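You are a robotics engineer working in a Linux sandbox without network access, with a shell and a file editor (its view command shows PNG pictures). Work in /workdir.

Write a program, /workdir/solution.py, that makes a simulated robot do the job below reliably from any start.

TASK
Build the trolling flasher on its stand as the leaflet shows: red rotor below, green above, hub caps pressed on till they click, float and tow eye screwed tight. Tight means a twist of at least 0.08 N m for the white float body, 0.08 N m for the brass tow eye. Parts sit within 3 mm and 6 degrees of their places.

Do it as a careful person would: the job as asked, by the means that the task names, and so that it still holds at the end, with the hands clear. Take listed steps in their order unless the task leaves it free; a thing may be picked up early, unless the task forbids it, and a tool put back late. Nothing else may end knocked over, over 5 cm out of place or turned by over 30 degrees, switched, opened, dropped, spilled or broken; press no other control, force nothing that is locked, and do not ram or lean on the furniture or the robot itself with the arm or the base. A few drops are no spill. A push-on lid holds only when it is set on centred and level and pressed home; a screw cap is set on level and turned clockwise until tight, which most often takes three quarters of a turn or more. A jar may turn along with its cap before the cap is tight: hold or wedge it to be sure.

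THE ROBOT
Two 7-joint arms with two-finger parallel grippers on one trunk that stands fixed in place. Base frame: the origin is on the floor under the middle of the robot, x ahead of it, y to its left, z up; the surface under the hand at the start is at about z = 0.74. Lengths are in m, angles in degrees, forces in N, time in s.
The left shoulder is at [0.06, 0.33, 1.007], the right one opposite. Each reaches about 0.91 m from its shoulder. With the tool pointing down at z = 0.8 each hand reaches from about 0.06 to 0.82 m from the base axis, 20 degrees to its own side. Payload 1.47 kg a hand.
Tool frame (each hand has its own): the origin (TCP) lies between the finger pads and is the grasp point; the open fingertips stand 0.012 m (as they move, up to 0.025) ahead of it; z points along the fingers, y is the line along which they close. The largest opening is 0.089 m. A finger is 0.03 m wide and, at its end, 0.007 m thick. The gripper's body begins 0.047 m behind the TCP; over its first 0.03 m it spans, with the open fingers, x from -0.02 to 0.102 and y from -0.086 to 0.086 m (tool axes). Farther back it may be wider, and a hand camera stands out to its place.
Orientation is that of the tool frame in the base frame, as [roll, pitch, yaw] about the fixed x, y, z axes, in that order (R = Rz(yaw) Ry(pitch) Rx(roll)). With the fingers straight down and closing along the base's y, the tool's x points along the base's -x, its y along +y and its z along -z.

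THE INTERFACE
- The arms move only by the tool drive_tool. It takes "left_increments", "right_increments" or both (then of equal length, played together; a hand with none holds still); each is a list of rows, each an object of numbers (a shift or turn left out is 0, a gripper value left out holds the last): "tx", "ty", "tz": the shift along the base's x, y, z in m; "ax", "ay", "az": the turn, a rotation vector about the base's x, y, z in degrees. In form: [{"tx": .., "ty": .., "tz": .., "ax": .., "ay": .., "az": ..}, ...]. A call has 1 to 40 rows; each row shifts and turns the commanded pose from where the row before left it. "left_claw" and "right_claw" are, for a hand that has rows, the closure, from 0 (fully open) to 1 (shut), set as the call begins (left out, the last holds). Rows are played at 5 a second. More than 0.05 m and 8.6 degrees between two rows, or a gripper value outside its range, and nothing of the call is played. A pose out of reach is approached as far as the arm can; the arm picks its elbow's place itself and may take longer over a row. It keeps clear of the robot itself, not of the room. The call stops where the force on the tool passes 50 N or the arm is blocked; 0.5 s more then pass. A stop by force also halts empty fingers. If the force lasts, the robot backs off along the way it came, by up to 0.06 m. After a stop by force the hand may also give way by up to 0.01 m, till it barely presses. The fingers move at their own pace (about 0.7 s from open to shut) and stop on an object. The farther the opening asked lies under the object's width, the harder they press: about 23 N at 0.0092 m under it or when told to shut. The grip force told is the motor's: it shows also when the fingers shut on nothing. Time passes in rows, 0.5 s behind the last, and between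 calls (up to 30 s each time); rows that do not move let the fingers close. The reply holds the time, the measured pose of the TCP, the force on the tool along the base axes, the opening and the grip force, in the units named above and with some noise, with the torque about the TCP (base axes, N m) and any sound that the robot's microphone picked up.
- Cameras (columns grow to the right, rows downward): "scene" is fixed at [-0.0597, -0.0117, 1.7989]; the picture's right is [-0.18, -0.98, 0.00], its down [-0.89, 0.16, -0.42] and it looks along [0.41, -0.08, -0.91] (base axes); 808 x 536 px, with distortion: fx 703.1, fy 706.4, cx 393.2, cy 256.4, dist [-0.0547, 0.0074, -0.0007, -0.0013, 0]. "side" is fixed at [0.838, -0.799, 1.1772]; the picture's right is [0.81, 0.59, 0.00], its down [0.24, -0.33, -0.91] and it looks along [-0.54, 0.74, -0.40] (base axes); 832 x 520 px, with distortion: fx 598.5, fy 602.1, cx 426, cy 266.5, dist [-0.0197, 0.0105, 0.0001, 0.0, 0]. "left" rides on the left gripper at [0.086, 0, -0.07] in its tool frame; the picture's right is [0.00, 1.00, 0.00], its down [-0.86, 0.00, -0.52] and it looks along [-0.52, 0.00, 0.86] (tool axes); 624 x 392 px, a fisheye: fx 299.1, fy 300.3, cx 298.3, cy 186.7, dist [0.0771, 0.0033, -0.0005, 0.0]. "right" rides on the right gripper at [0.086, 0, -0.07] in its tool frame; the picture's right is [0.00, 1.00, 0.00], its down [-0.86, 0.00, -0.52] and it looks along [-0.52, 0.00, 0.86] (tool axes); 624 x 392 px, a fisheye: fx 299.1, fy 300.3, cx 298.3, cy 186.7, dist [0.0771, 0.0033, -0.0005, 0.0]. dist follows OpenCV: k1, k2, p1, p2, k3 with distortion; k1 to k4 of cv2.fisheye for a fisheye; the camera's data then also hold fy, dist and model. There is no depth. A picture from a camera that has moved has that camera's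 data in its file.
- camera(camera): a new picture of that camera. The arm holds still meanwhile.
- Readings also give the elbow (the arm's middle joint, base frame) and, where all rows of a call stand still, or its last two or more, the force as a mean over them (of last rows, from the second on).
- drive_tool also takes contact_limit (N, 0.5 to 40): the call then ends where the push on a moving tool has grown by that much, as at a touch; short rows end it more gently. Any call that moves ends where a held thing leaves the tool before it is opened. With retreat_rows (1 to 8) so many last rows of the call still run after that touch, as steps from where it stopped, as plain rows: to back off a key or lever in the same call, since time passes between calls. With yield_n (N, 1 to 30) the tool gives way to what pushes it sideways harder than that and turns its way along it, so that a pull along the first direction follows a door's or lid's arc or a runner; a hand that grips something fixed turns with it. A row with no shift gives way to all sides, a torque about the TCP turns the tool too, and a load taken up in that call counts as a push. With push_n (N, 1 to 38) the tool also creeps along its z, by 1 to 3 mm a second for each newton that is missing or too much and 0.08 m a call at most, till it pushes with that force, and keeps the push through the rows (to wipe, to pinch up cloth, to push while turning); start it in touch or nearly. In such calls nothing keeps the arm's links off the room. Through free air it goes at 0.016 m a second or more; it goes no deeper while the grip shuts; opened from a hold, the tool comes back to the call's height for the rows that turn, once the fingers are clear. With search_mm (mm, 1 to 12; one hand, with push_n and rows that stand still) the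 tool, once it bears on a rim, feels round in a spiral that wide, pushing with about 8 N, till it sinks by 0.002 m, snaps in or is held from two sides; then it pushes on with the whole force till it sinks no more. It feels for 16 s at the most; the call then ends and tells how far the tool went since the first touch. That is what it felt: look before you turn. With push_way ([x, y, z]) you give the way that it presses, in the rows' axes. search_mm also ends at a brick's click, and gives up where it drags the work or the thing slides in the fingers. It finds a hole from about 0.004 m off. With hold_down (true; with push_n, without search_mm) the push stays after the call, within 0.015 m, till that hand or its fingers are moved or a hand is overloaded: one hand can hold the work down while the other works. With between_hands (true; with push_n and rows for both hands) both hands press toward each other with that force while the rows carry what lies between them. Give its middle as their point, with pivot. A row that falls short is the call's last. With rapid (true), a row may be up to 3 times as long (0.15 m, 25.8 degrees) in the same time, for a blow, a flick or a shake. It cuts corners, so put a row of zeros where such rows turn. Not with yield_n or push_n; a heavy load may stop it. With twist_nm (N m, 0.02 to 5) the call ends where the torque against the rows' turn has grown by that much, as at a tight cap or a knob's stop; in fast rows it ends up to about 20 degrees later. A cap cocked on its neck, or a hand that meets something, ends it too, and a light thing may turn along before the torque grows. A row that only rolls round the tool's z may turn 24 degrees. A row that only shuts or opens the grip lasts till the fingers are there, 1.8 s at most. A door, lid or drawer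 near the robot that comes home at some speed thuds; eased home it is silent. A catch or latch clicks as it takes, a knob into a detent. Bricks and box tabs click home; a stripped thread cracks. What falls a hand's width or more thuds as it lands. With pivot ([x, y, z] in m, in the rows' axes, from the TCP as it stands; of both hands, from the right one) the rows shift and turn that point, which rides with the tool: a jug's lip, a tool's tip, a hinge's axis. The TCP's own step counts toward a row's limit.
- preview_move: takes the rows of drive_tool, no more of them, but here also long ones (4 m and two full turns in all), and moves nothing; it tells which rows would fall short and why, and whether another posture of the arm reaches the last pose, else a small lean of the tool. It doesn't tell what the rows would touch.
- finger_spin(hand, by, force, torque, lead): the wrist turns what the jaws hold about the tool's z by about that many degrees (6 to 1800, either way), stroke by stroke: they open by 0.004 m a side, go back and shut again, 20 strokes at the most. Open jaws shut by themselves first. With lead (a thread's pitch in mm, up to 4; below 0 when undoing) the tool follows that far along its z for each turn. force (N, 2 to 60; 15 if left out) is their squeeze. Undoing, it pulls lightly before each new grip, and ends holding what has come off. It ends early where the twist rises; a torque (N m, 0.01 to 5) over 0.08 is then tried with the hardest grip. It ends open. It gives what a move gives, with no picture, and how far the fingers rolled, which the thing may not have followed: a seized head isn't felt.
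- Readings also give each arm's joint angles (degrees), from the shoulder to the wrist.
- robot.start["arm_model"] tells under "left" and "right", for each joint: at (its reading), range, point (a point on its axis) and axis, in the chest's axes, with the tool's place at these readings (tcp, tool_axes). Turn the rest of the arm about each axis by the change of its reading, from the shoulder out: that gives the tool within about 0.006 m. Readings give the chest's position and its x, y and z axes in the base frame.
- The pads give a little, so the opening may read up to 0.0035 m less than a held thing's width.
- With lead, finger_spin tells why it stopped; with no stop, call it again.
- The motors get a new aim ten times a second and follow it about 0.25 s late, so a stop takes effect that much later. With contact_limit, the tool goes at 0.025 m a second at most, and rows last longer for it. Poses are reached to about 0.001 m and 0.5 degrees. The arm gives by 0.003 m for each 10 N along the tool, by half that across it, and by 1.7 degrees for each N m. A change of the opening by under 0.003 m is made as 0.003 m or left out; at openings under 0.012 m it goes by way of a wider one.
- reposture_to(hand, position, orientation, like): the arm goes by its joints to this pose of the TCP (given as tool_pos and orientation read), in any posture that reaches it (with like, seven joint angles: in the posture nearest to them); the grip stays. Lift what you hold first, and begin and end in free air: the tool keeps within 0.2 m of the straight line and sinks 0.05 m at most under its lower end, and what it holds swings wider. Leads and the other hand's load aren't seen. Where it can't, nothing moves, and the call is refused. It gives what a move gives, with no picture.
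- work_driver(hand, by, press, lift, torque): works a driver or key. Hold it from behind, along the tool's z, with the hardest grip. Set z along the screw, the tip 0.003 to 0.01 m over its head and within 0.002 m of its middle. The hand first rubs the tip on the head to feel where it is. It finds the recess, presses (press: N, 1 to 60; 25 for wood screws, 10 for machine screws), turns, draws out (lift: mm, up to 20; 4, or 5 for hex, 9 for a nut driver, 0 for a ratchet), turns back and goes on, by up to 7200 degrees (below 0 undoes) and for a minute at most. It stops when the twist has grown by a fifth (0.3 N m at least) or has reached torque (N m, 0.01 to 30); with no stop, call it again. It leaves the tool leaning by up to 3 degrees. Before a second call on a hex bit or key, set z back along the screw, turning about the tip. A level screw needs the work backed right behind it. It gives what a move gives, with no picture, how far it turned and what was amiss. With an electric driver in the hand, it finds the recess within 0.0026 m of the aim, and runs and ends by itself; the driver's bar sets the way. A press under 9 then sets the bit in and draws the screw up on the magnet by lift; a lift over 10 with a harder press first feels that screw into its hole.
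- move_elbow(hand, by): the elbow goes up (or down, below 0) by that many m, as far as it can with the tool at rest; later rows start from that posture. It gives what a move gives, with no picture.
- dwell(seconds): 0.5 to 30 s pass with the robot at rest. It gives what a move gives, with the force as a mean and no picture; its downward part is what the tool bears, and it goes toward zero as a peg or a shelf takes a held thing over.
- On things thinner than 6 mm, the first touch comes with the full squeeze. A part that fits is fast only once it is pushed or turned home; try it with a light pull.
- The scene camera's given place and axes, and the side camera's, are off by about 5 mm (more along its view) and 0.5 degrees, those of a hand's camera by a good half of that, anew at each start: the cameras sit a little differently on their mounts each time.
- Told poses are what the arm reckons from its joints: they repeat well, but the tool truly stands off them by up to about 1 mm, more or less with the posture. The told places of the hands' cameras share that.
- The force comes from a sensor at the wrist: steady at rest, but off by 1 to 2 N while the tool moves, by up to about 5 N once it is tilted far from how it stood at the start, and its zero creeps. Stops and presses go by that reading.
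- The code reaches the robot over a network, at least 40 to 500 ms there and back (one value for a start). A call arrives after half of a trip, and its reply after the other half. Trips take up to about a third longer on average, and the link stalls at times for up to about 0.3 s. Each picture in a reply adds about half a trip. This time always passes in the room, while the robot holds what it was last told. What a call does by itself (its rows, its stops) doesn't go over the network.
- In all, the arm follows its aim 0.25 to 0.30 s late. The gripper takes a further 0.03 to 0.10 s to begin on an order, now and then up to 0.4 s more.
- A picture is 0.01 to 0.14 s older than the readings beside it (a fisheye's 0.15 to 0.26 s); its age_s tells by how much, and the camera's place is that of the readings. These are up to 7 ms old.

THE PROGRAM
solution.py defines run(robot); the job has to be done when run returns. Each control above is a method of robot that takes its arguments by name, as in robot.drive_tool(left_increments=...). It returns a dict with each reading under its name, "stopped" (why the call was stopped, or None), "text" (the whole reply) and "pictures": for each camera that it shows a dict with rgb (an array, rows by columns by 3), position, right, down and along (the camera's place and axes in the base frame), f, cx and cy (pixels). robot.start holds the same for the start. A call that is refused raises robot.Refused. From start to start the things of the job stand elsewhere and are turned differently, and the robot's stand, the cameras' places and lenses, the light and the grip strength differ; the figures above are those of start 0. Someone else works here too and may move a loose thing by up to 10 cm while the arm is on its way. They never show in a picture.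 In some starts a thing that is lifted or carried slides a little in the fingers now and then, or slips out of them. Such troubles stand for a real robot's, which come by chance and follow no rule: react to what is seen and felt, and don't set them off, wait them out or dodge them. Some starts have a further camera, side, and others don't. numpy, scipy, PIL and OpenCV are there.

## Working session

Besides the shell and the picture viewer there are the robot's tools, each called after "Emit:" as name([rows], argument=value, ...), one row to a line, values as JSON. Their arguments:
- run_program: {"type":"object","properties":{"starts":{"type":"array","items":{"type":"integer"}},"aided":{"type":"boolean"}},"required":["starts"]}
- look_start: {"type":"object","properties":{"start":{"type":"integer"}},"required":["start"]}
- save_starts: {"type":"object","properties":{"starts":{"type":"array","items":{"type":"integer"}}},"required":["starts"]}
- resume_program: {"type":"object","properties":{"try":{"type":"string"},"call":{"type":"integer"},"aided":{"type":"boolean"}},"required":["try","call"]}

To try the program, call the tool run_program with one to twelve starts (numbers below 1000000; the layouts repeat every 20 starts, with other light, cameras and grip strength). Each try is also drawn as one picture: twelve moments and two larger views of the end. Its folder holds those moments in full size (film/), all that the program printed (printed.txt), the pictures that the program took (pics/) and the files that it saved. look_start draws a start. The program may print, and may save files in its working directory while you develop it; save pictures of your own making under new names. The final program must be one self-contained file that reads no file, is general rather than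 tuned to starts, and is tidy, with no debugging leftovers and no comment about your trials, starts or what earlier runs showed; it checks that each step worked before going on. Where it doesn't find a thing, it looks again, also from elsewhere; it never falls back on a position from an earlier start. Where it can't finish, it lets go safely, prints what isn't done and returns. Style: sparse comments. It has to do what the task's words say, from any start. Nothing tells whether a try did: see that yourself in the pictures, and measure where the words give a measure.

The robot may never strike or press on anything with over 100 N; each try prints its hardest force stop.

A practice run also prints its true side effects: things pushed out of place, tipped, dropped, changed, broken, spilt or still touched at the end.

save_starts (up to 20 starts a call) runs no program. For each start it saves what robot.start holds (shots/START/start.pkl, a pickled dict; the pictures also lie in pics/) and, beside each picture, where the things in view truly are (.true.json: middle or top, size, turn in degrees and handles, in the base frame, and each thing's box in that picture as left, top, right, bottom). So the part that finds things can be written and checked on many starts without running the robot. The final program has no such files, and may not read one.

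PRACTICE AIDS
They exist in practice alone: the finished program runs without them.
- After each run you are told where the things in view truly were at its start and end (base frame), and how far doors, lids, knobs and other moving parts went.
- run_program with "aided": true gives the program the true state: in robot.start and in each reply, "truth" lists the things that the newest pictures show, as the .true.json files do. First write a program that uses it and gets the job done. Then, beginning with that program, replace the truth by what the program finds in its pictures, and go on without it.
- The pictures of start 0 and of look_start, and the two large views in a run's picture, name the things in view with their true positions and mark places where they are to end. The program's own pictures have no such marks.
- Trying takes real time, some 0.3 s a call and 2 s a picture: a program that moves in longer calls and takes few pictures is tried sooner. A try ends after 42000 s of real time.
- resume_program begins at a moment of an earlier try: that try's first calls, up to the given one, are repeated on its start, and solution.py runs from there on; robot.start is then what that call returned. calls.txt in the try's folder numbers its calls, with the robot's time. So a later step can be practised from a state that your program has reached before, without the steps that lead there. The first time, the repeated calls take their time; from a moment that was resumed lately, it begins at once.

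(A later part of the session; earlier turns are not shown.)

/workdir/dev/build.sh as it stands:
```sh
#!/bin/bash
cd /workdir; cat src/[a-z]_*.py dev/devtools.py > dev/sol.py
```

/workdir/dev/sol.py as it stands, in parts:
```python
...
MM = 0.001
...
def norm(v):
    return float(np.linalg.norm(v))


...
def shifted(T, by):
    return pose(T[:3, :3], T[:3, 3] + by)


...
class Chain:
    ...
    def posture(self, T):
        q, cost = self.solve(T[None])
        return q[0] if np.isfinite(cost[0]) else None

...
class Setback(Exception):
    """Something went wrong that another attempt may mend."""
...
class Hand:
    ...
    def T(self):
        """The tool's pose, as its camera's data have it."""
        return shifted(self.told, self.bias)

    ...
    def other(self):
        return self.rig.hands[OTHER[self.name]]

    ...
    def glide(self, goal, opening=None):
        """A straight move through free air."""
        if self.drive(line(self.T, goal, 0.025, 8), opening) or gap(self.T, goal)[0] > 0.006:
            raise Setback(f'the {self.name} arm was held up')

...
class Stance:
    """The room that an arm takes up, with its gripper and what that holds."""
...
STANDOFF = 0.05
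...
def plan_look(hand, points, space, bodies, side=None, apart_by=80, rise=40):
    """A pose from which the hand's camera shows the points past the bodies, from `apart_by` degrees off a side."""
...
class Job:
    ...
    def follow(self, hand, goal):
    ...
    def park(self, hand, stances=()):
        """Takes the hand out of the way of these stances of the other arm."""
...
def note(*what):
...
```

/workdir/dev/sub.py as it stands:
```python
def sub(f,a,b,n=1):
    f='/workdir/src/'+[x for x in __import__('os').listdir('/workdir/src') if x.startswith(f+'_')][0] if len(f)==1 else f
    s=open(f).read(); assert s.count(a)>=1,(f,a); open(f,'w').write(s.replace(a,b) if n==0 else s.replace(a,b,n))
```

```bash
cd /workdir && cat src/l_job.py; cat dev/devtools.py dev/logwrap.py dev/mk.sh
```

```text
# ----------------------------------------------------------------- the job

PARKS = [(0.42, 0.38, 0.97), (0.36, 0.45, 1.0), (0.3, 0.42, 1.08), (0.3, 0.6, 1.0), (0.15, 0.62, 1.08)]
IN_HAND = (3, 0.6, 3, 1.5, 8, 1.5)


def perch(x, y, z):
    return pointing_down(180, [x, y, z]) @ pose(turn(Y * 15))


def landmarks(shape, T):
    return apply(T, shape.cloud[::len(shape.cloud) // 30 + 1])


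class Job:
    def __init__(self, robot):
        self.rig = Rig(robot)
        self.hands = list(self.rig.hands.values())
        self.room, self.tower, self.loose, self.surveys = None, Tower(None), [], 0

    def bodies(self, but=None):
        return bodies_of(thing for thing in self.loose + self.tower.parts if thing is not but)

    def space(self, hand=None, but=None):
        return Space(self.room, self.bodies(but), [hand.other.stance()] if hand else [])

    # Moving about

    def follow(self, hand, goal):
        legs = self.space(hand).route(hand, goal)
        for T, q in legs or ():
            if q is None:
                hand.glide(T)
            else:
                hand.reposture(T, q)
        return legs is not None

    def park(self, hand, stances=()):
        """Takes the hand out of the way of these stances of the other arm."""
        for x, y, z in PARKS:
            goal = perch(x, y * hand.side, z)
            q = hand.chain.posture(goal)
            if q is not None and Space(self.room, self.bodies(), stances).clearance(hand.stance(goal, q), 0.03) > 0.025:
                if gap(hand.T, goal)[0] < 0.01 or self.follow(hand, goal):
                    return

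    def travel(self, hand, goal):
        """Takes the hand to the goal. The other makes way if it has to and holds nothing."""
        q = hand.chain.posture(goal)
        if q is None:
            raise Setback(f'the {hand.name} arm does not reach')
        there = hand.stance(goal, q)
        roomy = hand.other.held or Space(self.room, [], [hand.other.stance()]).from_others(there, 0.02) > 0.015
        if roomy and self.follow(hand, goal):
            return
        if not hand.other.held:
            note('making way for', hand.name)
            self.park(hand.other, [there])
            if self.follow(hand, goal):
                return
        note('by way of the park', hand.name)
        self.park(hand, [hand.other.stance()])
        if not self.follow(hand, goal):
            raise Setback(f'the {hand.name} hand has no free way')

    def open_up(self, hand):
        if hand.opening < OPEN - 2:
            for rise in (0, 0.02, 0.04, 0.07):
                T = shifted(hand.T, Z * rise)
                if self.space(hand).clearance(hand.stance(T, opening=OPEN), 0.005) > 0.004:
                    break
            if rise:
                self.travel(hand, T)
            hand.jaws(OPEN)

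    # Looking

    def look_at(self, hand, points, bodies, others=None, **wishes):
        """Takes the hand to where its camera shows the points."""
        self.open_up(hand)
        space = Space(self.room, self.bodies(), [] if others is None else others)
        goal = plan_look(hand, points, space, bodies + self.room.fixtures, **wishes)
        if goal is None:
            raise Setback('there is no place to look from')
        self.travel(hand, goal)

    def view(self, hand, but=None):
        view = hand.look()
        view.blockers = self.room.fixtures + self.bodies(but)
        for shape, T in self.bodies(but) + [(STAND, self.room.stand)]:
            view.claim(shape, T)
        return view

    def scene(self):
        picture = self.rig.robot.camera(camera='scene')['pictures']['scene']
        return View(picture, colour_cast([picture['rgb']]))

    def find_trays(self):
        views = []
        for x, y in ((0.42, 0.38), (0.48, 0.27), (0.35, 0.22)):
            for hand in self.hands:
                goal = perch(x, y * hand.side, 0.97)
                hand.reposture(goal, hand.chain.posture(goal))
                views += hand.tune([hand.look()])
            ground = Ground(views + [self.scene()])
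            if len(ground.trays()) == 2:
                self.room = self.tower.room = Room(ground)
                self.room.trays = [(TRAY, T) for T in ground.trays()]
                return
        raise Setback('the trays are not to be seen')

    def survey(self):
        """Looks over the whole table for the trays, the stand and the parts that are still loose."""
        if self.room is None:
            self.find_trays()
        views, spread = [], 1 + 0.25 * (self.surveys % 3)
        self.surveys += 1
        for hand, (_, tray) in zip(self.hands, self.room.trays):
            self.open_up(hand)
            own = []
            for x, y in ((-0.06, -0.15), (0.03, -0.15), (0.03, 0), (-0.06, 0), (-0.06, 0.15), (0.03, 0.15)):
                for z in (0.94, 0.98, 1.02):
                    goal = perch(*(tray[:2, 3] + spread * np.array([x, y * hand.side])), z)
                    q = hand.chain.posture(goal)
                    if q is not None and self.space().clearance(hand.stance(goal, q), 0.02) > 0.015:
                        self.travel(hand, goal)
                        own.append(hand.look())
                        break
            views += hand.tune(own) if self.surveys == 1 else own
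        ground = Ground(views + [self.scene()])
        trays, stand = ground.trays(), ground.stand()
        if len(trays) < 2 or stand is None and self.room.stand is None:
            raise Setback('the trays or the stand are not to be seen')
        if self.room.stand is None:
            self.room = self.tower.room = Room(ground)
            self.room.stand = fit_flat(STAND, stand, views, (0, 90))[1]
        self.room.fit_trays(trays, views)
        for view in views:
            view.blockers = self.room.fixtures + bodies_of(self.tower.parts)
            for shape, T in [(STAND, self.room.stand)] + bodies_of(self.tower.parts):
                view.claim(shape, T)
        missing = [name for name, _ in STEPS[len(self.tower.parts):]]
        things = sorted(find_things([KINDS[name] for name in set(missing)], views, self.room), key=lambda t: -t.merit)
        self.loose = things
        note('survey', self.room.stand[:2, 3], heading(self.room.stand[:3, 0]), [(t.kind.name, (t.core * 1000).round().astype(int).tolist(), round(angle(t.T[:3, 2], Z)), round(t.merit)) for t in things])

    def examine(self, thing):
        """Measures a loose part from close by, and returns the views."""
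        hand = self.hands[int(thing.core[1] < self.room.stand[1, 3])]
        views = []
        for _ in range(2):
            side = views[0].eye - thing.core if views else None
            self.look_at(hand, landmarks(thing.shape, thing.T), self.bodies(thing), side=side, apart_by=45, rise=55)
            views.append(self.view(hand, thing))
        found = identify([thing.kind], thing.core, views, self.room, thing)
        note('examined', thing.kind.name, found.lie, found.merit, 'moved', (found.core - thing.core) / MM, 'tilt', angle(thing.T[:3, 2], Z), angle(found.T[:3, 2], Z), judge(found.shape, found.T, views)[1:3])
        show('examine ' + thing.kind.name, views, [(found.shape, found.T)], apply(found.T, found.shape.middle), max(0.025, found.shape.radius * 1.2))
        if found.merit < 60:
            self.loose.remove(thing)
            raise Setback(f'the {thing.kind.name} is not where it was')
        thing.T, thing.lie = found.T, found.lie
        return views

    def measure_grip(self, hand, views):
        """Fits the held part to the views."""
        shape, T = hand.held.shape, hand.T @ hand.grip
        pads = apply(inv(hand.grip), Z * 0.018)
        fit, offsets = refine(shape, T, views, (8, 4, 3, 2, 2), IN_HAND, hand.T[:3, :3], 0.25, pads)
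        _, colours, edges, _ = judge(shape, fit, views, offsets)
        note('grip', hand.name, (apply(inv(hand.T) @ fit, pads) - Z * 0.018) / MM, turn_of(inv(hand.T) @ fit @ inv(hand.grip)), 'judge', colours, edges, 'opening', hand.opening)
        hand.grip = inv(hand.T) @ fit
        return colours > 0.7 and edges > 0.3

    # Taking a part

    def grasp(self, hand, kind, g, goal):
        """Goes in from the standoff and shuts the fingers on the part."""
        grasps = grasps_of(kind)
        width, start = grasps.width[g], backed(goal, (goal[:3, 3] - hand.T[:3, 3]) @ goal[:3, 2])
        hand.drive([start], width + 2 * GAPE, rest=1)
        stopped = hand.drive(line(hand.T, goal, 0.005), contact_limit=5)
        note('at grasp', (hand.T[:3, 3] - goal[:3, 3]) @ goal[:3, :3] / MM, hand.force)
        if not stopped:
            hand.close_in(goal, 0.8 * MM)
        if gap(hand.T, goal)[0] < 2.5 * MM:
            hand.jaws(0)
            note('shut', hand.opening, 'of', width, hand.force, self.rig.reply[hand.name + '_grasp_force'])
            if -3.6 < hand.opening - width < 1.5:
                hand.held, hand.grip, hand.width, hand.sets = kind, inv(grasps.T[g]), width, grasps.sets[g]
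                return
            hand.jaws(max(width, hand.opening) + 2 * GAPE)
        hand.glide(start)
        raise Setback(f'the fingers missed the {kind.name}')

    def stand_off(self, hand, goal, width, but=None):
        """Takes the hand to the start of its way in, with the fingers as wide as there is room for."""
        goal = backed(goal, STANDOFF)
        q = hand.chain.posture(goal)
        if q is None:
            raise Setback(f'the {hand.name} arm does not reach')
        space = Space(self.room, self.bodies(), [hand.other.stance()] if hand.other.held else [])
        opening = next((o for o in (OPEN, 65, 45) if o > width + 2 * GAPE
                        and space.clearance(hand.stance(goal, q, o), 0.008) > 0.007), width + 2 * GAPE)
        if opening < hand.opening - 2:
            hand.jaws(opening)
        self.travel(hand, goal)

    def fetch(self, ends):
        kind = self.tower.wanted
        grasps = grasps_of(kind)
        for thing in [thing for thing in self.loose if thing.kind is kind]:
            views = self.examine(thing)
            places, space = twins(kind, thing.T), self.space(but=thing)
            plan = plan_pick({hand: Holds(hand, grasps, places, space, False) for hand in self.hands}, ends)
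            if plan:
                break
            note('no plan')
        else:
            self.survey()
            raise Setback(f'there is no {kind.name} to be had')
        _, hand, g, place, _ = plan
        goal = place @ grasps.T[g]
        note('plan', plan[0], hand.name, 'width', grasps.width[g], 'q', grasps.cost[g], 'lean', angle(goal[:3, 2], -Z), 'hand over', plan[4])
        self.stand_off(hand, goal, grasps.width[g])
        views = [self.view(hand, thing)] + views
        T, offsets = refine(kind.shape, thing.T, views, (5, 3, 2, 2), SLACKS[thing.lie], play=0.8)
        T = shifted(T, offsets[0])
        note('last look', (apply(T, kind.core) - thing.core) / MM, gap(T, thing.T)[1], judge(kind.shape, T, views[:1])[1:3])
        if judge(kind.shape, T, views[:1])[1] < 0.7:
            show('gone', views, [(kind.shape, T)], thing.core)
            raise Setback(f'the {kind.name} has been moved')
        self.grasp(hand, kind, g, T @ inv(thing.T) @ goal)
        self.loose.remove(thing)
        hand.glide(shifted(hand.T, Z * 0.04))
        self.check_grip(hand)
        return hand

    def check_grip(self, hand):
        view = hand.look()
        good = self.measure_grip(hand, [view])
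        show('held ' + hand.held.name, [view], [(hand.held.shape, hand.T @ hand.grip), gripper(hand.T, hand.opening + 0.8)[0]], apply(hand.T, Z * 0.02), 0.04)

    def hand_over(self, giver, ends):
        taker, kind = giver.other, giver.held
        grasps = grasps_of(kind)
        found = taking_over(inv(giver.grip), giver.width, ends[taker])
        place = found and plan_meeting(giver, grasps.T[found[1]], grasps.width[found[1]], self.space())
        if place is None:
            raise Setback(f'the {kind.name} cannot be handed over')
        g = found[1]
        note('hand over', found[0], 'width', grasps.width[g], 'q', grasps.cost[g], 'at', place[:3, 3])
        self.travel(giver, place @ inv(giver.grip))
        self.stand_off(taker, giver.T @ giver.grip @ grasps.T[g], grasps.width[g])
        views = [taker.look(), giver.look()]
        held = giver.T @ giver.grip
        pads = apply(inv(giver.grip), Z * 0.018)
        T, offsets = refine(kind.shape, held, views, (8, 4, 3, 2, 2), IN_HAND, giver.T[:3, :3], 0.8, pads)
        T = shifted(T, offsets[0])
        note('seen by taker', (T[:3, 3] - held[:3, 3]) / MM, gap(T, held)[1], judge(kind.shape, T, views[:1])[1:3])
        show('hand over', views, [(kind.shape, T)], apply(T, kind.core), 0.04)
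        self.grasp(taker, kind, g, T @ grasps.T[g])
        giver.held = None
        giver.jaws(giver.width + 2 * LEEWAY)
        giver.glide(backed(giver.T, STANDOFF))
        self.check_grip(taker)
        return taker

    # Setting it on

    def seat_for(self, hand):
        """The seat on which the hand can set its part as it holds it, or None."""
        grasp = Grasps([(inv(hand.grip), hand.width, 0, True, 0)])
        found = hand.sets and Holds(hand, grasp, self.tower.seats(), self.space(), True).exact(0)
        return found[1] if found else None

    def sight(self, views, seat, part, known=None):
        """Finds the tower in the views, and lines them up with the first. Returns how far off its model is."""
        F = pose(None, [*self.room.stand[:2, 3], seat[2, 3] + self.tower.entry()])
        shape, rest = self.tower.landmark(F)
        for view in views:
            view.blockers = rest + [part]
        T, offsets = refine(shape, F if known is None else known @ F, views, (10, 5, 3, 2, 2) if known is None else (5, 3, 2, 2),
                            (4, 4, 1, 1, 1, 8) if known is None else (1.5, 1.5, 0.5, 1, 1, 8), play=1.0, pivot=np.zeros(3))
        note('sight', (T[:3, 3] + offsets[0] - F[:3, 3]) / MM, turn_of(T), 'apart', (offsets[1] - offsets[0]) / MM, judge(shape, T, views, offsets)[1:3])
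        T = shifted(T, offsets[0])
        for view, offset in zip(views, offsets):
            view.T, view.blockers = shifted(view.T, offsets[0] - offset), rest + [(shape, T)]
        return T @ inv(F)

    def aim(self, hand, seat, known=None):
        """Measures the held part and its seat against each other, and returns the seat as it is seen."""
        views = [hand.look(), hand.other.look()]
        seat = self.sight(views, seat, (hand.held.shape, hand.T @ hand.grip), known) @ seat
        self.measure_grip(hand, views)
        show('aim ' + hand.held.name, views, [(hand.held.shape, hand.T @ hand.grip), views[0].blockers[-1]], apply(seat, Z * (self.tower.entry() + 0.008)), 0.035, 360)
        return seat

    def set_on(self, hand, nominal):
        kind, entry, seat = hand.held, self.tower.entry(), nominal

        def above(height):
            return shifted(seat, seat[:3, 2] * height) @ inv(hand.grip)

        def miss():
            return apply(inv(seat) @ hand.T, hand.grip[:3, 3])

        self.travel(hand, above(entry + 0.022))
        mouth = apply(seat, Z * entry)
        stances = [hand.stance(above(h), opening=hand.width + 2 * LEEWAY) for h in (0, entry + 0.03)] + [hand.stance()]
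        self.look_at(hand.other, mouth + box((-0.005, 0.005), (-0.005, 0.005), (0, 0.004, 0.009)),
                     bodies_of(self.tower.parts) + gripper(above(entry + 0.004), hand.width), stances,
                     side=apply(hand.T, MOUNT[:3, 3]) - mouth, rise=30)
        seat = self.aim(hand, nominal)
        hand.glide(above(entry + 0.005))
        seat = self.aim(hand, nominal, seat @ inv(nominal))
        hand.close_in(above(entry + 0.003))
        note('before descent', miss() / MM, 'entry', entry / MM, 'lean', angle(hand.T[:3, 2], -Z))
        stopped = hand.drive(line(hand.T, above(max(entry - 0.007, 0)), 0.0015), contact_limit=6)
        note('entered', miss() / MM, hand.force)
        if stopped and miss()[2] > entry - 0.002:
            hand.drive([], rest=2, push_n=8, search_mm=3, push_way=(-seat[:3, 2]).tolist())
            note('searched', miss() / MM, hand.force, self.rig.reply['stopped'], self.rig.reply['text'][:300])
        hand.drive(line(hand.T, shifted(hand.T, -seat[:3, 2] * (miss()[2] + 0.002)), 0.003), contact_limit=6)
        note('down', miss() / MM, hand.force)
        if kind.sort == 'cap':
            hand.drive(line(hand.T, shifted(hand.T, -seat[:3, 2] * 0.014), 0.001), contact_limit=35)
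            note('pressed', miss() / MM, hand.force, self.rig.reply['text'][:200], list(self.rig.reply))
        if kind.sort in ('float', 'eye'):
            self.park(hand.other)
            hand.drive([turned(hand.T, turn(seat[:3, 2] * -12 * k), seat[:3, 3]) for k in range(1, 9)], push_n=3, twist_nm=0.1)
            note('turned', miss() / MM, hand.force, hand.moment)
            hand.held = None
            for _ in range(2):
                hand.call('finger_spin', hand=hand.name, by=720, force=25, torque=0.12, lead=1)
                note('spun', miss() / MM, hand.force, hand.moment, self.rig.reply['stopped'], self.rig.reply['text'][:400])
        hand.held = None
        hand.jaws(hand.width + 2 * LEEWAY)
        hand.glide(shifted(hand.T, seat[:3, 2] * 0.035))
        if kind.sort in ('float', 'eye'):
            self.look_at(hand.other, landmarks(kind.shape, seat), bodies_of(self.tower.parts), [hand.stance()], rise=25)
        self.confirm(hand, kind, nominal, seat)

    def confirm(self, hand, kind, nominal, seat):
        views = [hand.look(), hand.other.look()]
        D = self.sight(views, nominal, (kind.shape, seat), seat @ inv(nominal))
        seat = D @ nominal
        T = refine(kind.shape, seat, views, (8, 4, 3, 2, 2), (2, 2, 4, 4, 4, 6 if kind.sort != 'eye' else 90), play=0.25, pivot=np.zeros(3))[0]
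        note('placed', kind.name, (inv(seat) @ T)[:3, 3] / MM, turn_of(inv(seat) @ T), judge(kind.shape, T, views)[1:3])
        show('placed ' + kind.name, views, [(kind.shape, T), views[0].blockers[-1]], apply(seat, Z * 0.01), 0.04, 360)
        centre = np.r_[self.room.stand[:2, 3], nominal[2, 3]]
        part = Thing(kind, nominal)
        self.tower.parts.append(part)
        if kind.sort == 'vane':
            self.tower.move(turned(np.eye(4), turn(Z * heading(D[:3, 0])), centre), self.tower.head())
        shift = pose(None, (apply(D, centre) - centre) * [1, 1, 0])
        self.tower.move(shift, self.tower.parts)
        self.room.stand = shift @ self.room.stand

    def add_part(self):
        grasps = grasps_of(self.tower.wanted)
        ends = {hand: Holds(hand, grasps, self.tower.seats(), self.space(), True) for hand in self.hands}
        hand = next((hand for hand in self.hands if hand.held), None) or self.fetch(ends)
        seat = self.seat_for(hand)
        if seat is None:
            hand = self.hand_over(hand, ends)
            seat = self.seat_for(hand)
        if seat is None:
            raise Setback(f'the {hand.held.name} cannot be set on as it is held')
        self.set_on(hand, seat)

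    def build(self):
        setbacks = 0
        while len(self.tower.parts) < len(STEPS) and setbacks < 3:
            try:
                if not self.loose and not any(hand.held for hand in self.hands):
                    self.survey()
                checkpoint(self)
                self.add_part()
                setbacks = 0
            except Setback as setback:
                note('SETBACK', setback)
                setbacks += 1
        for hand in self.hands:
            self.park(hand)
        print('built', len(self.tower.parts))


def run(robot):
    Job(robot).build()


# ---- development only
import pickle as _pickle, time as _time, traceback as _tb, os as _os
_state = {'n': 0, 'time': 0, 'file': None, 'shown': 0}
_NAMED = {**{'kind ' + n: k for n, k in KINDS.items()}, **{'shape ' + n: k.shape for n, k in KINDS.items()},
          'STAND': STAND, 'TRAY': TRAY, 'KEEL_TRAY': KEEL_TRAY}


class _P(_pickle.Pickler):
    def persistent_id(self, o):
        if isinstance(o, (Kind, Shape)):
            return next((n for n, x in _NAMED.items() if x is o), None)


class _U(_pickle.Unpickler):
    def persistent_load(self, n):
        return _NAMED[n]

    def find_class(self, module, name):
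        return globals()[name] if name in ('Thing', 'Room') else super().find_class(module, name)


def _plain(o):
    if isinstance(o, (Thing, Room)): return ('@' + type(o).__name__, _plain(o.__dict__))
    if isinstance(o, dict): return {k: _plain(v) for k, v in o.items()}
    if isinstance(o, (list, tuple)): return type(o)(_plain(v) for v in o)
    return o


def _rich(o):
    if isinstance(o, tuple) and len(o) == 2 and isinstance(o[0], str) and o[0].startswith('@'):
        x = object.__new__(globals()[o[0][1:]]); x.__dict__.update(_rich(o[1])); return x
    if isinstance(o, dict): return {k: _rich(v) for k, v in o.items()}
    if isinstance(o, (list, tuple)): return type(o)(_rich(v) for v in o)
    return o


def save_state(f, o):
    with open(f, 'wb') as h: _P(h).dump(_plain(o))


def load_state(f):
    with open(f, 'rb') as h: return _rich(_U(h).load())


def note(*what):
    with np.printoptions(precision=2, suppress=True, linewidth=200):
        text = f"[{_state['n']} t{_state['time']:.0f} c{_time.process_time():.0f}] " + ' '.join(str(round(float(w), 2) if isinstance(w, (float, np.floating)) else w) for w in what)
    text = text.replace('np.float64', '')
    text = __import__('re').sub(r'(\.\d\d)\d+', r'\1', text)
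    text = ' '.join(text.split(' ')) if '\n' in text else ' '.join(text.split())
    if _state['file']:
        with open(_state['file'], 'a') as f: print(text, file=f)
    elif _os.environ.get('NOTES'): print(text)


def _crop(c, T, half, n, items, gamma=0.75):
    a = unit(T - c.eye); up = Z if abs(a[2]) < 0.97 else -c.T[:3, 1]; r = unit(np.cross(a, up)); d = np.cross(a, r)
    g = np.linspace(-half, half, n); A, B = np.meshgrid(g, g)
    uv = c.project(T + A.reshape(-1, 1) * r + B.reshape(-1, 1) * d).reshape(n, n, 2).astype(np.float32)
    im = (255 * (cv2.remap(c.rgb, uv[..., 0], uv[..., 1], cv2.INTER_CUBIC) / 255.) ** gamma).astype(np.uint8)
    for k, (shape, S) in enumerate(items):
        o = Outline(c, shape, S); P = apply(S, o.points) - c.eye; P = P * (norm(T - c.eye) / (P @ a))[:, None] + c.eye - T
        for p in P:
            x, y = (p @ r + half) / (2 * half) * (n - 1), (p @ d + half) / (2 * half) * (n - 1)
            cv2.circle(im, (int(x * 16), int(y * 16)), 10, [(0, 255, 255), (255, 255, 0), (255, 255, 255)][k % 3], -1, cv2.LINE_AA, 4)
    return im


def show(name, views, items, centre, half=0.04, n=300):
    if not _state['file']: return
    im = np.hstack([_crop(v, centre, half, n, items) for v in views])
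    cv2.putText(im, f"{_state['n']} {name}", (2, 12), 0, 0.45, (255, 255, 255))
    _state['shown'] += 1
    cv2.imwrite(f"show_{_state['n']:04d}_{_state['shown']:03d}_{name.replace(' ', '_')}.jpg", im[..., ::-1], [cv2.IMWRITE_JPEG_QUALITY, 92])


def checkpoint(job):
    note('======== step', len(job.tower.parts), job.tower.wanted.name)
    if _state['file']:
        save_state(f"state_{_state['n']:04d}.pkl", dict(room=job.room, loose=job.loose, parts=job.tower.parts, surveys=job.surveys,
                   hands={h.name: {k: getattr(h, k) for k in ('mount', 'cast', 'bias', 'held', 'grip', 'width', 'sets', 'told', 'q', 'opening')} for h in job.hands}))


# ---- development only


class _Logged:
    def __init__(self, robot):
        self.robot, self.Refused, self.start = robot, robot.Refused, robot.start
        self.file = open('log.pkl', 'wb')
        self.n = 0
        self.keep('start', {}, robot.start)

    def keep(self, name, args, reply):
        if isinstance(reply, dict):
            reply = dict(reply)
            if 'pictures' in reply:
                reply['pictures'] = {k: {a: b for a, b in v.items() if a != 'rgb'} for k, v in reply['pictures'].items()}
        _pickle.dump((name, args, reply, _time.process_time()), self.file)
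        self.file.flush()

    def __getattr__(self, name):
        def call(**args):
            try:
                reply = getattr(self.robot, name)(**args)
            except self.robot.Refused as e:
                self.keep(name, args, str(e))
                self.n += 1
                raise
            self.keep(name, args, reply)
            self.n += 1
            if isinstance(reply, dict) and 'time' in reply:
                _state['time'] = reply['time']
            _state['n'] = self.n
            return reply
        return call


_run = run


def run(robot):
    _state['file'] = 'notes.txt'
    try:
        _run(_Logged(robot))
    except Exception:
        note(_tb.format_exc())
        print(_tb.format_exc()[-700:])
    import resource
    print('cpu', round(_time.process_time()), 'calls', _state['n'], 'MB', resource.getrusage(0).ru_maxrss // 1024)
#!/bin/bash
cd /workdir; dev/build.sh; cat dev/sol.py "$@" dev/logwrap.py > solution.py; python -m pyflakes solution.py 2>/dev/null | head; python -c "import solution"
```

```bash
cd /workdir && cat dev/mock.py dev/sub.py dev/util.py dev/build.sh
```

```text
import sys; sys.path.insert(0,'/workdir/dev')
from util import *
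import sol, copy
RGB={RED:(150,35,30),GREEN:(35,110,55),PINK:(190,70,105),GOLD:(160,125,35),ORANGE:(200,110,50),PALE:(185,178,168),GREY:(48,46,44),WOOD:(170,135,92),MAT:(80,94,79)}
class Refused(Exception): pass
class Mock:
    Refused=Refused
    def __init__(s,n,seed=0):
        s.start=pickle.load(open(f'/workdir/shots/{n}/start.pkl','rb')); s.room,s.things=load_state(f'/workdir/tmp/world{n}.pkl')
        keep=[]
        for k in KINDS.values(): keep+=sorted([t for t in s.things if t.kind is k],key=lambda t:-t.merit)[:sum(a==k.name for a,_ in STEPS)]
        s.things=keep
        s.chain={h:x.chain for h,x in Rig(s).hands.items()}; s.rng=np.random.default_rng(seed)
        s.q={h:np.array(s.start[h+'_joint angles']) for h in HANDS}; s.T={h:toolpose(s.start,h) for h in HANDS}
        s.o={h:88.9 for h in HANDS}; s.held={h:None for h in HANDS}; s.t=0; s.n=0; s.pics=0; s.rays={}; s.worst=(9,'')
    def reply(s,stopped=None,**k):
        s.n+=1; sol._state['n']=s.n; sol._state['time']=s.t
        r={'stopped':stopped,'text':'','time':s.t,'sound':'click'}
        for h in HANDS:
            r.update({h+'_tool_pos':s.T[h][:3,3].copy(),h+'_orientation':Rotation.from_matrix(s.T[h][:3,:3]).as_euler('xyz',degrees=True),h+'_joint angles':s.q[h].copy(),
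                      h+'_opening':s.o[h]*MM,h+'_wrist_force':np.zeros(3),h+'_moment':np.zeros(3),h+'_grasp_force':0})
        return {**r,**k}
    def put(s,h,T):
        s.T[h]=T
        if s.held[h]: s.held[h][0].T=T@s.held[h][1]
    def audit(s,h,what):
        held=[x[0] for x in s.held.values() if x]; o=OTHER[h]
        sp=Space(s.room,bodies_of(t for t in s.things if t not in held))
        st=Stance(s.chain[h],s.T[h],s.q[h],s.o[h]); so=Stance(s.chain[o],s.T[o],s.q[o],s.o[o])
        c=min(sp.of_bodies(st.bodies,0.005),apart(st.bodies,so.bodies,0.005),Space(s.room,[],[so]).of_arms(st,0.005)+0.01)
        if c<-0.8*MM: print('  HIT',s.n,h,what,round(c/MM,1))
    def floor(s,h):
        t=s.held[h][0]; low=apply(t.T,t.shape.vertices)[:,2].min()
        if norm((t.T[:3,3]-s.room.stand[:3,3])[:2])<0.025 and t.T[2,2]>0.98:
            hs=[z for n,z in STEPS if n==t.kind.name and not (t.kind.sort=='bead' and any(x is not t and x.kind is t.kind and abs(x.T[2,3]+0.006*x.T[2,2]-0.006-TABLE-z*MM)<0.003 and norm((x.T-s.room.stand)[:2,3])<0.01 for x in s.things))]
            return t.T[2,3]-TABLE-(min(hs)+4*(t.kind.sort in('float','eye')))*MM
        return s.room.support(apply(t.T,t.shape.vertices)).min()
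    def drive_tool(s,**k):
        h=next(h for h in HANDS if h+'_increments' in k); rows=k[h+'_increments']; assert 1<=len(rows)<=40; stopped=None
        if h+'_claw' in k:
            o=88.9*(1-k[h+'_claw']); s.t+=0.6
            if s.held[h] and o>s.o[h]+1: s.held[h]=None
            if o<s.o[h] and not s.held[h]:
                for t in s.things:
                    p=apply(inv(s.T[h])@t.T,t.shape.cloud)/MM; tip=finger_tip(o); p=p[(abs(p[:,0])<14.7)&(p[:,2]<tip-1.2)&(p[:,2]>tip-40)&(abs(p[:,1])<s.o[h]/2)]
                    if len(p)>2 and np.ptp(p[:,1])>o:
                        o=np.ptp(p[:,1])-0.5
                        if not s.held[OTHER[h]]: t.T=shifted(t.T,-s.T[h][:3,1]*(p[:,1].max()+p[:,1].min())/2*MM)
                        s.held[h]=(t,inv(s.T[h])@t.T); break
            if not(s.held[h] and o<s.o[h]-20 and False): s.o[h]=o
        for r in rows:
            d=np.array([r.get(a,0) for a in('tx','ty','tz','ax','ay','az')],float); assert norm(d[:3])<=0.05 and (norm(d[3:])<=8.6 or norm(d[3:])<=24 and abs(unit(d[3:])@s.T[h][:3,2])>0.999),d
            T=pose(turn(d[3:])@s.T[h][:3,:3],s.T[h][:3,3]+d[:3]); q,c=s.chain[h].descend(s.q[h][None],T[None]); s.t+=0.2
            if gap(s.chain[h].forward(q)[0][0],T)[0]>0.006: print('  REACH',s.n,h); break
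            s.q[h]=q[0]; s.put(h,T); s.audit(h,'rows')
            if s.held[h] and 'contact_limit' in k and d[2]<0 and s.floor(h)<0: s.put(h,shifted(T,-Z*s.floor(h))); stopped='touch'; break
        s.t+=0.6; return s.reply(stopped)
    def reposture_to(s,hand,position,orientation,like):
        a,b=s.q[hand],np.array(like); s.t+=1.1+abs(a-b).max()/55
        for f in np.linspace(0,1,12)[1:-1]:
            s.q[hand]=a+f*(b-a); s.put(hand,s.chain[hand].forward(s.q[hand][None])[0][0]); s.audit(hand,'swing')
        s.q[hand]=b; s.put(hand,pose(Rotation.from_euler('xyz',orientation,degrees=True).as_matrix(),np.array(position)+s.rng.normal(size=3)*0.0003)); return s.reply()
    def finger_spin(s,hand,**k):
        if s.held[hand]:
            s.put(hand,shifted(s.T[hand],-Z*(s.floor(hand)+0.004))); s.held[hand]=None; s.o[hand]+=8
        s.t+=10; return s.reply('tight')
    def dwell(s,seconds): s.t+=seconds; return s.reply()
    def camera(s,camera):
        p=dict(s.start['pictures'][camera]); s.pics+=1; s.t+=0.25
        if camera in HANDS:
            C=s.T[camera]@MOUNT; p.update(position=C[:3,3],right=C[:3,0],down=C[:3,1],along=C[:3,2])
        v=View(p); W,H=v.size
        if camera not in s.rays: s.rays[camera]=(v.rays(np.dstack(np.meshgrid(np.arange(W),np.arange(H))))@v.T[:3,:3]).astype(np.float32)
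        rays=s.rays[camera]@v.T[:3,:3].T.astype(np.float32); depth=np.where(rays[...,2]<-0.01,(TABLE-v.eye[2])/np.minimum(rays[...,2],-0.01),9); im=np.zeros((H,W,3),np.float32)+RGB[MAT]
        P=v.eye+rays*depth[...,None]; im[(s.room.heights[Ground.cells(P)]>TABLE)|(depth>2)]=(170,160,150)
        for shape,T in s.room.fixtures+bodies_of(s.things)+[b for h in HANDS for b in gripper(s.T[h],s.o[h])[:2 if h==camera else 3]]:
            eye=apply(inv(T),v.eye); ends=np.r_[shape.starts,len(shape.planes)]
            for k,(V,c) in enumerate(shape.solids):
                V=apply(T,V)
                if ((V-v.eye)@v.T[:3,2]).min()<0.02: continue
                uv=v.project(np.vstack([V,(V+np.roll(V,1,0))/2,(V+np.roll(V,2,0))/2])); lo=np.maximum(uv.min(0)-6,0).astype(int); hi=np.minimum(uv.max(0)+7,v.size).astype(int)
                if (hi<=lo).any(): continue
                box_=np.s_[lo[1]:hi[1],lo[0]:hi[0]]; r=rays[box_]@T[:3,:3].astype(np.float32); pl=shape.planes[ends[k]:ends[k+1]].astype(np.float32)
                sl=r@pl[:,:3].T; t=-(pl[:,:3]@eye.astype(np.float32)+pl[:,3])/np.where(sl==0,1e-9,sl); e=np.where(sl<0,t,0); i=e.argmax(-1); e=e.max(-1); hit=(e<np.where(sl<0,9,t).min(-1))&(e<depth[box_])&(e>0)
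                n=pl[i[hit],:3]; col=np.array(RGB[c])*(0.75+0.3*(n@T[:3,:3].T)@unit([0.4,0.25,0.9]))[:,None]
                pt=eye+r[hit]*e[hit][:,None]
                for loop,side in shape.rims:
                    L=loop*MM; ins=(abs((pt-L[0])@side)<1e-4)&(np.cross(np.roll(L,1,0)-L,pt[:,None]-L)@side*np.sign(np.cross(L[-1]-L[0],L.mean(0)-L[0])@side)>0).all(1); col[ins]*=0.4
                im[box_][hit]=col; depth[box_][hit]=e[hit]
        p['rgb']=(cv2.GaussianBlur(im,(0,0),0.6)+s.rng.normal(size=im.shape)*1.5).clip(0,255).astype(np.uint8); s.n+=1
        return {'pictures':{camera:p},'stopped':None}
if __name__=='__main__':
    import os,shutil
    for n in map(int,sys.argv[1:]):
        d=f'/workdir/tmp/mock{n}'; shutil.rmtree(d,ignore_errors=True); os.makedirs(d); os.chdir(d); sol._state['file']='notes.txt'
        if not os.environ.get('SHOW'): sol.show=lambda *a,**k:None
        m=Mock(n); job=Job(m); t0=time.process_time()
        if not os.environ.get('SURVEY'):
            def survey():
                job.room=job.tower.room=job.room or copy.deepcopy(m.room,{id(x):x for x in(TRAY,KEEL_TRAY)}); job.surveys+=1
                job.loose=[Thing(t.kind,t.T.copy(),t.lie,t.merit) for t in m.things if norm((t.T-m.room.stand)[:2,3])>0.025]
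            job.survey=survey
            for h in job.hands: T=perch(0.42,0.38*h.side,0.97); h.reposture(T,h.chain.posture(T))
        print('start',n,end=' ')
        job.build(); print('  sim',round(m.t),'calls',m.n,'pics',m.pics,'cpu',round(time.process_time()-t0))
        os.system('grep -h SETBACK notes.txt | head -5')
def sub(f,a,b,n=1):
    f='/workdir/src/'+[x for x in __import__('os').listdir('/workdir/src') if x.startswith(f+'_')][0] if len(f)==1 else f
    s=open(f).read(); assert s.count(a)>=1,(f,a); open(f,'w').write(s.replace(a,b) if n==0 else s.replace(a,b,n))
import sys,glob,json,pickle,time; sys.path.insert(0,'/workdir/dev')
from sol import *
np.set_printoptions(precision=3,suppress=True,linewidth=170)
def loadpic(f):
    d=json.load(open(f[:-3]+'json')); d['rgb']=cv2.imread(f)[...,::-1].copy(); return d
def load(f):
    c=View(loadpic(f)); c.name=f.split('/')[-1][:-4]; c.T0=c.T.copy(); return c
def crop(c,T,half=0.04,n=300,items=(),gamma=0.75,up=None,label=None):
    T=np.asarray(T,float); a=unit(T-c.eye); up=Z if abs(a[2])<0.97 else -c.T[:3,1]; r=unit(np.cross(a,up)); d=np.cross(a,r)
    g=np.linspace(-half,half,n); A,B=np.meshgrid(g,g)
    uv=c.project(T+A.reshape(-1,1)*r+B.reshape(-1,1)*d).reshape(n,n,2).astype(np.float32)
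    im=cv2.remap(c.rgb,uv[...,0],uv[...,1],cv2.INTER_CUBIC); im=(255*(im/255.)**gamma).astype(np.uint8)
    for shape,S in items:
        o=Outline(c,shape,S); P=apply(S,o.points)-c.eye; P=P*(norm(T-c.eye)/(P@a))[:,None]+c.eye-T
        for p,ou in zip(P,o.outer):
            x,y=(p@r+half)/(2*half)*(n-1),(p@d+half)/(2*half)*(n-1)
            cv2.circle(im,(int(x*16),int(y*16)),12,(0,255,255) if ou else (255,0,255),-1,cv2.LINE_AA,4)
    cv2.putText(im,label or getattr(c,'name',''),(2,12),0,0.4,(255,255,0))
    return im
def ortho(c,O,u,v,xr,yr,ppm=8,gamma=0.75):
    """picture on the plane O + x u + y v (mm ranges), with a 5 mm grid of dots"""
    xs=np.arange(xr[0],xr[1],1/ppm); ys=np.arange(yr[1],yr[0],-1/ppm); A,B=np.meshgrid(xs,ys)
    uv=c.project(O+MM*(A[...,None]*u+B[...,None]*v)).astype(np.float32)
    im=cv2.remap(c.rgb,uv[...,0],uv[...,1],cv2.INTER_CUBIC); im=(255*(im/255.)**gamma).astype(np.uint8)
    for x in range(int(np.ceil(xr[0]/5))*5,xr[1],5):
        for y in range(int(np.ceil(yr[0]/5))*5,yr[1],5):
            cv2.circle(im,(int((x-xr[0])*ppm),int((yr[1]-y)*ppm)),2 if x==0 or y==0 else 1,(0,255,255) if x%10==0 and y%10==0 else (0,0,255),-1)
    return im
def save(f,rows):
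    w=max(sum(i.shape[1] for i in r) for r in rows); out=[]
    for r in rows:
        h=max(i.shape[0] for i in r)
        x=np.hstack([np.pad(i,((0,h-i.shape[0]),(0,0),(0,0))) for i in r]); out.append(np.pad(x,((0,0),(0,w-x.shape[1]),(0,0))))
    cv2.imwrite(f,np.vstack(out)[...,::-1])
def readlog(run):
    out=[]
    with open(run+'/log.pkl','rb') as f:
        while True:
            try: out.append(pickle.load(f))
            except EOFError: break
    F=sorted(glob.glob(run+'/pics/*.png')); P={}
    for f in F:
        n,c=f.split('/')[-1][:-4].split('_',1); P.setdefault(c,[]).append(f)
    for name,args,reply,t in out:
        if isinstance(reply,dict):
            for c,d in reply.get('pictures',{}).items():
                if P.get(c): d['file']=P[c].pop(0)
    return out
def withrgb(d):
    d=dict(d); d['rgb']=cv2.imread(d['file'])[...,::-1].copy(); return d
def toolpose(r,h): return pose(Rotation.from_euler('xyz',r[h+'_orientation'],degrees=True).as_matrix(),r[h+'_tool_pos'])
def surveyrun(s): return glob.glob(f'/workdir/runs/00[56]_start{s}')[0]
def surveydata(s):
    L=readlog(surveyrun(s)); out={h:[] for h in HANDS}; truth={}
    for name,args,r,t in L:
        if 'left_tool_pos' in r: last=r
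        for h in HANDS:
            if h in r.get('pictures',{}): out[h].append((withrgb(r['pictures'][h]),toolpose(last,h),last[h+'_opening']))
        for th in r.get('truth',[]): truth[th['name'],tuple(th['centre'])]=th
    return out,list(truth.values())
def surveyviews(s):
    D,truth=surveydata(s); M=pickle.load(open('/workdir/tmp/mounts.pkl','rb')); V=[]
    for h in HANDS:
        cast=colour_cast([d[0]['rgb'] for d in D[h][1:]])
        for p,T,o in D[h][1:]:
            v=View(p,cast); tool=v.T@inv(MOUNT); v.T=tool@M[s,h]; v.hands=gripper(tool,89.5)[:2]; v.hand=h; v.name=p['file'].split('/')[-1][:-4]; V.append(v)
    return V,truth

PAL=np.array([(255,0,0),(0,255,0),(255,100,255),(255,255,0),(255,150,0),(190,190,190),(50,50,50),(110,80,40),(0,70,70),(0,0,0)],np.float32)
def labels(v):
    s=np.dstack([v.share(c) for c in range(10)]); return (s@PAL).clip(0,255).astype(np.uint8)
def surveyworld(s):
    V,truth=surveyviews(s); room,things=load_state(f'/workdir/tmp/world{s}.pkl')
    for v in V: v.blockers=room.fixtures
    return V,truth,room,things
#!/bin/bash
cd /workdir; cat src/[a-z]_*.py dev/devtools.py > dev/sol.py
```

```bash
cd /workdir && export OMP_NUM_THREADS=1 && cat > tmp/ed.py <<'EOF'
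import sys; sys.path.insert(0,'dev')
from sub import sub
sub('l',"""for h in (0, entry + 0.03)] + [hand.stance()]""","""for h in np.linspace(0, entry + 0.035, 3 + int(entry / 0.02))]""")
sub('l',"hand.glide(shifted(hand.T, Z * 0.04))","hand.glide(shifted(hand.T, Z * LIFT))")
sub('j',"STANDOFF = 0.05","STANDOFF, LIFT = 0.05, 0.022")
sub('j',"""        for far in (0, 0.012, 0.028, STANDOFF):
            if near > 0.7 * MM:
                stance = Stance(self.hand.chain, shifted(T, way * far), q, opening)""","""        for shift in (0 * Z, 0.012 * way, 0.028 * way, STANDOFF * way, LIFT * Z):
            if near > 0.7 * MM:
                stance = Stance(self.hand.chain, shifted(T, shift), q, opening)""")
sub('j',"def plan_look(hand, points, space, bodies, side=None, apart_by=80, rise=40):","def plan_look(hand, points, space, bodies, banned=(), side=None, apart_by=80, rise=40):")
sub('j',"""    tried = np.flatnonzero(bounds < bounds.min() + 6)
""","""    for T in banned:
        bounds[(np.linalg.norm(poses[:, :3, 3] - T[:3, 3], axis=1) < 0.04) & (poses[:, :3, 2] @ T[:3, 2] > 0.93)] = np.inf
    tried = np.flatnonzero(bounds < bounds.min() + 6)
""")
sub('l',"""        goal = plan_look(hand, points, space, bodies + self.room.fixtures, **wishes)
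        if goal is None:
            raise Setback('there is no place to look from')
        self.travel(hand, goal)
""","""        banned = []
        while len(banned) < 6:
            goal = plan_look(hand, points, space, bodies + self.room.fixtures, banned, **wishes)
            if goal is None:
                break
            if self.follow(hand, goal) if hand.other.held else self.get_to(hand, goal):
                return
            note('viewpoint out of reach')
            banned.append(goal)
        raise Setback('there is no place to look from')
""")
sub('l',"""    def travel(self, hand, goal):
        \"\"\"Takes the hand to the goal. The other makes way if it has to and holds nothing.\"\"\"
        q = hand.chain.posture(goal)
        if q is None:
            raise Setback(f'the {hand.name} arm does not reach')
""","""    def get_to(self, hand, goal):
        \"\"\"Takes the hand to the goal if there is a way. The other makes way if it has to and holds nothing.\"\"\"
        q = hand.chain.posture(goal)
        if q is None:
            return False
""")
sub('l',"""        if roomy and self.follow(hand, goal):
            return
""","""        if roomy and self.follow(hand, goal):
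            return True
""")
sub('l',"""            if self.follow(hand, goal):
                return
        note('by way of the park', hand.name)
        self.park(hand, [hand.other.stance()])
        if not self.follow(hand, goal):
            raise""","""            if self.follow(hand, goal):
                return True
        note('by way of the park', hand.name)
        self.park(hand, [hand.other.stance()])
        return self.follow(hand, goal)

    def travel(self, hand, goal):
        if not self.get_to(hand, goal):
            raise""")
EOF
python tmp/ed.py && dev/mk.sh && (python dev/mock.py 1 3 > tmp/m1.txt 2>&1 & python dev/mock.py 5 2 > tmp/m2.txt 2>&1; wait; cat tmp/m1.txt tmp/m2.txt)
```

```text
[506 t634 c60] SETBACK the fingers missed the green cap
[514 t644 c61] SETBACK the fingers missed the green cap
[522 t653 c61] SETBACK the fingers missed the green cap
[536 t678 c131] SETBACK there is no eye to be had
[539 t681 c132] SETBACK there is no eye to be had
[542 t684 c133] SETBACK there is no eye to be had
start 1   HIT 308 left rows -0.9
  HIT 308 left rows -2.5
  HIT 308 left rows -4.1
  HIT 308 left rows -5.7
  HIT 308 left rows -7.2
  HIT 309 left rows -6.2
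built 15
  sim 660 calls 525 pics 172 cpu 60
start 3   HIT 179 left rows -0.9
built 17
  sim 689 calls 545 pics 185 cpu 71
[471 t611 c58] SETBACK there is no green vane to be had
[475 t614 c60] SETBACK there is no green vane to be had
[479 t618 c62] SETBACK there is no green vane to be had
start 5 built 14
  sim 624 calls 483 pics 163 cpu 61
start 2   HIT 191 left rows -1.0
built 18
  sim 754 calls 577 pics 192 cpu 69
```

Emit:
run_program(starts=[2,5], aided=true)

```text
start 2: the program ran to its end; ended at 102 s after 71 calls; force stops 0; side effects: none; picture: runs/010_start2/film.png
truly, at the start (base frame, m): rigging stand middle [0.574, 0.037, 0.756], turned 75.0 degrees; yellow keel weight middle [0.522, 0.16, 0.783], turned 129.0 degrees; pink spacer bead middle [0.393, 0.284, 0.746], turned 179.0 degrees; pink spacer bead middle [0.458, 0.093, 0.746], turned -159.0 degrees; pink spacer bead middle [0.476, -0.104, 0.758], turned -7.0 degrees; red rotor hub middle [0.49, 0.485, 0.76], turned 110.0 degrees; red leaf vane middle [0.606, 0.433, 0.766], turned 0.0 degrees; red leaf vane middle [0.606, 0.371, 0.766], turned 0.0 degrees; red leaf vane middle [0.606, 0.309, 0.766], turned 0.0 degrees; red leaf vane middle [0.522, 0.258, 0.77], turned 89.0 degrees; green rotor hub middle [0.468, -0.219, 0.764], turned -5.0 degrees; green leaf vane middle [0.607, -0.107, 0.766], turned 0.0 degrees; green leaf vane middle [0.556, -0.247, 0.772], turned 4.0 degrees; green leaf vane middle [0.674, -0.263, 0.752], turned 24.0 degrees; green leaf vane middle [0.522, -0.306, 0.764], turned -8.0 degrees; red hub cap middle [0.49, 0.354, 0.757], turned -90.0 degrees
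truly, at the end (base frame, m): rigging stand middle [0.574, 0.037, 0.756], turned 75.0 degrees; yellow keel weight middle [0.574, 0.038, 0.799], turned -105.0 degrees; pink spacer bead middle [0.393, 0.284, 0.746], turned 179.0 degrees; pink spacer bead middle [0.458, 0.093, 0.746], turned -159.0 degrees; pink spacer bead middle [0.476, -0.104, 0.758], turned -7.0 degrees; red rotor hub middle [0.49, 0.485, 0.76], turned 110.0 degrees; red leaf vane middle [0.606, 0.433, 0.766], turned 0.0 degrees; red leaf vane middle [0.606, 0.371, 0.766], turned 0.0 degrees; red leaf vane middle [0.606, 0.309, 0.766], turned 0.0 degrees; red leaf vane middle [0.522, 0.258, 0.77], turned 89.0 degrees; green rotor hub middle [0.468, -0.219, 0.764], turned -5.0 degrees; green leaf vane middle [0.607, -0.107, 0.766], turned 0.0 degrees; green leaf vane middle [0.556, -0.247, 0.772], turned 4.0 degrees; green leaf vane middle [0.674, -0.263, 0.752], turned 24.0 degrees; green leaf vane middle [0.522, -0.306, 0.764], turned -8.0 degrees; red hub cap middle [0.49, 0.354, 0.757], turned -90.0 degrees
stopped']
              ~~~~~~~~~^^^^^^^^^^^^^^^^^^^^^^^^^^^^^^^^^^^^^^^^^^^^^^^^^^^^^^^^^^^^^^^^^^^^^^^^
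  File "solution.py", line 1087, in call
    reply = self.rig.call(name, **arguments)
  File "solution.py", line 1158, in call
    self.reply = reply = getattr(self.robot, name)(**arguments)
                         ~~~~~~~~~~~~~~~~~~~~~~~~~^^^^^^^^^^^^^
  File "solution.py", line 2123, in call
    reply = getattr(self.robot, name)(**args)
           ~~~~~~~~~~~~^^
Refused: row 1 steps farther than a row can; nothing moved

cpu 22 calls 70 MB 258

start 5: the program ran to its end; ended at 354 s after 274 calls; force stops 0; side effects: fl blade red is still touched; picture: runs/010_start5/film.png
truly, at the start (base frame, m): rigging stand middle [0.516, -0.001, 0.756], turned -90.0 degrees; yellow keel weight middle [0.408, 0.082, 0.783], turned 53.0 degrees; pink spacer bead middle [0.438, 0.258, 0.758], turned 115.0 degrees; pink spacer bead middle [0.426, 0.003, 0.746], turned -166.0 degrees; pink spacer bead middle [0.467, -0.213, 0.758], turned -125.0 degrees; red rotor hub middle [0.37, 0.302, 0.763], turned -90.0 degrees; red leaf vane middle [0.569, 0.471, 0.75], turned 3.0 degrees; red leaf vane middle [0.556, 0.321, 0.766], turned 0.0 degrees; red leaf vane middle [0.473, 0.478, 0.75], turned 61.0 degrees; red leaf vane middle [0.494, 0.139, 0.75], turned -13.0 degrees; green rotor hub middle [0.411, -0.349, 0.764], turned 85.0 degrees; green leaf vane middle [0.588, -0.14, 0.762], turned 58.0 degrees; green leaf vane middle [0.48, -0.391, 0.752], turned -110.0 degrees; green leaf vane middle [0.557, -0.281, 0.766], turned 0.0 degrees; green leaf vane middle [0.602, -0.335, 0.762], turned 2.0 degrees; red hub cap middle [0.44, 0.304, 0.757], turned -90.0 degrees
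truly, at the end (base frame, m): rigging stand middle [0.516, -0.001, 0.756], turned -90.0 degrees; yellow keel weight middle [0.516, -0.001, 0.799], turned 90.0 degrees; pink spacer bead middle [0.438, 0.259, 0.758], turned 115.0 degrees; pink spacer bead middle [0.516, -0.001, 0.794], turned 174.0 degrees; pink spacer bead middle [0.467, -0.213, 0.758], turned -125.0 degrees; red rotor hub middle [0.516, -0.001, 0.812], turned -89.0 degrees; red leaf vane middle [0.511, 0.244, 0.815], turned 157.0 degrees; red leaf vane middle [0.57, 0.0, 0.814], turned 1.0 degrees; red leaf vane middle [0.515, 0.053, 0.814], turned 91.0 degrees; red leaf vane middle [0.462, -0.001, 0.814], turned -180.0 degrees; green rotor hub middle [0.411, -0.349, 0.764], turned 85.0 degrees; green leaf vane middle [0.588, -0.14, 0.762], turned 58.0 degrees; green leaf vane middle [0.48, -0.391, 0.752], turned -110.0 degrees; green leaf vane middle [0.557, -0.281, 0.766], turned 0.0 degrees; green leaf vane middle [0.602, -0.335, 0.762], turned 2.0 degrees; red hub cap middle [0.44, 0.305, 0.757], turned -90.0 degrees
e_to', hand=self.name, position=T[:3, 3].tolist(), orientation=angles.tolist(),
                      like=q.tolist())
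  File "solution.py", line 1087, in call
    reply = self.rig.call(name, **arguments)
  File "solution.py", line 1158, in call
    self.reply = reply = getattr(self.robot, name)(**arguments)
                         ~~~~~~~~~~~~~~~~~~~~~~~~~^^^^^^^^^^^^^
  File "solution.py", line 2123, in call
    reply = getattr(self.robot, name)(**args)
           ~~~~~~~~~~~~^^
Refused: it found no way there; nothing moved

cpu 37 calls 273 MB 256
```

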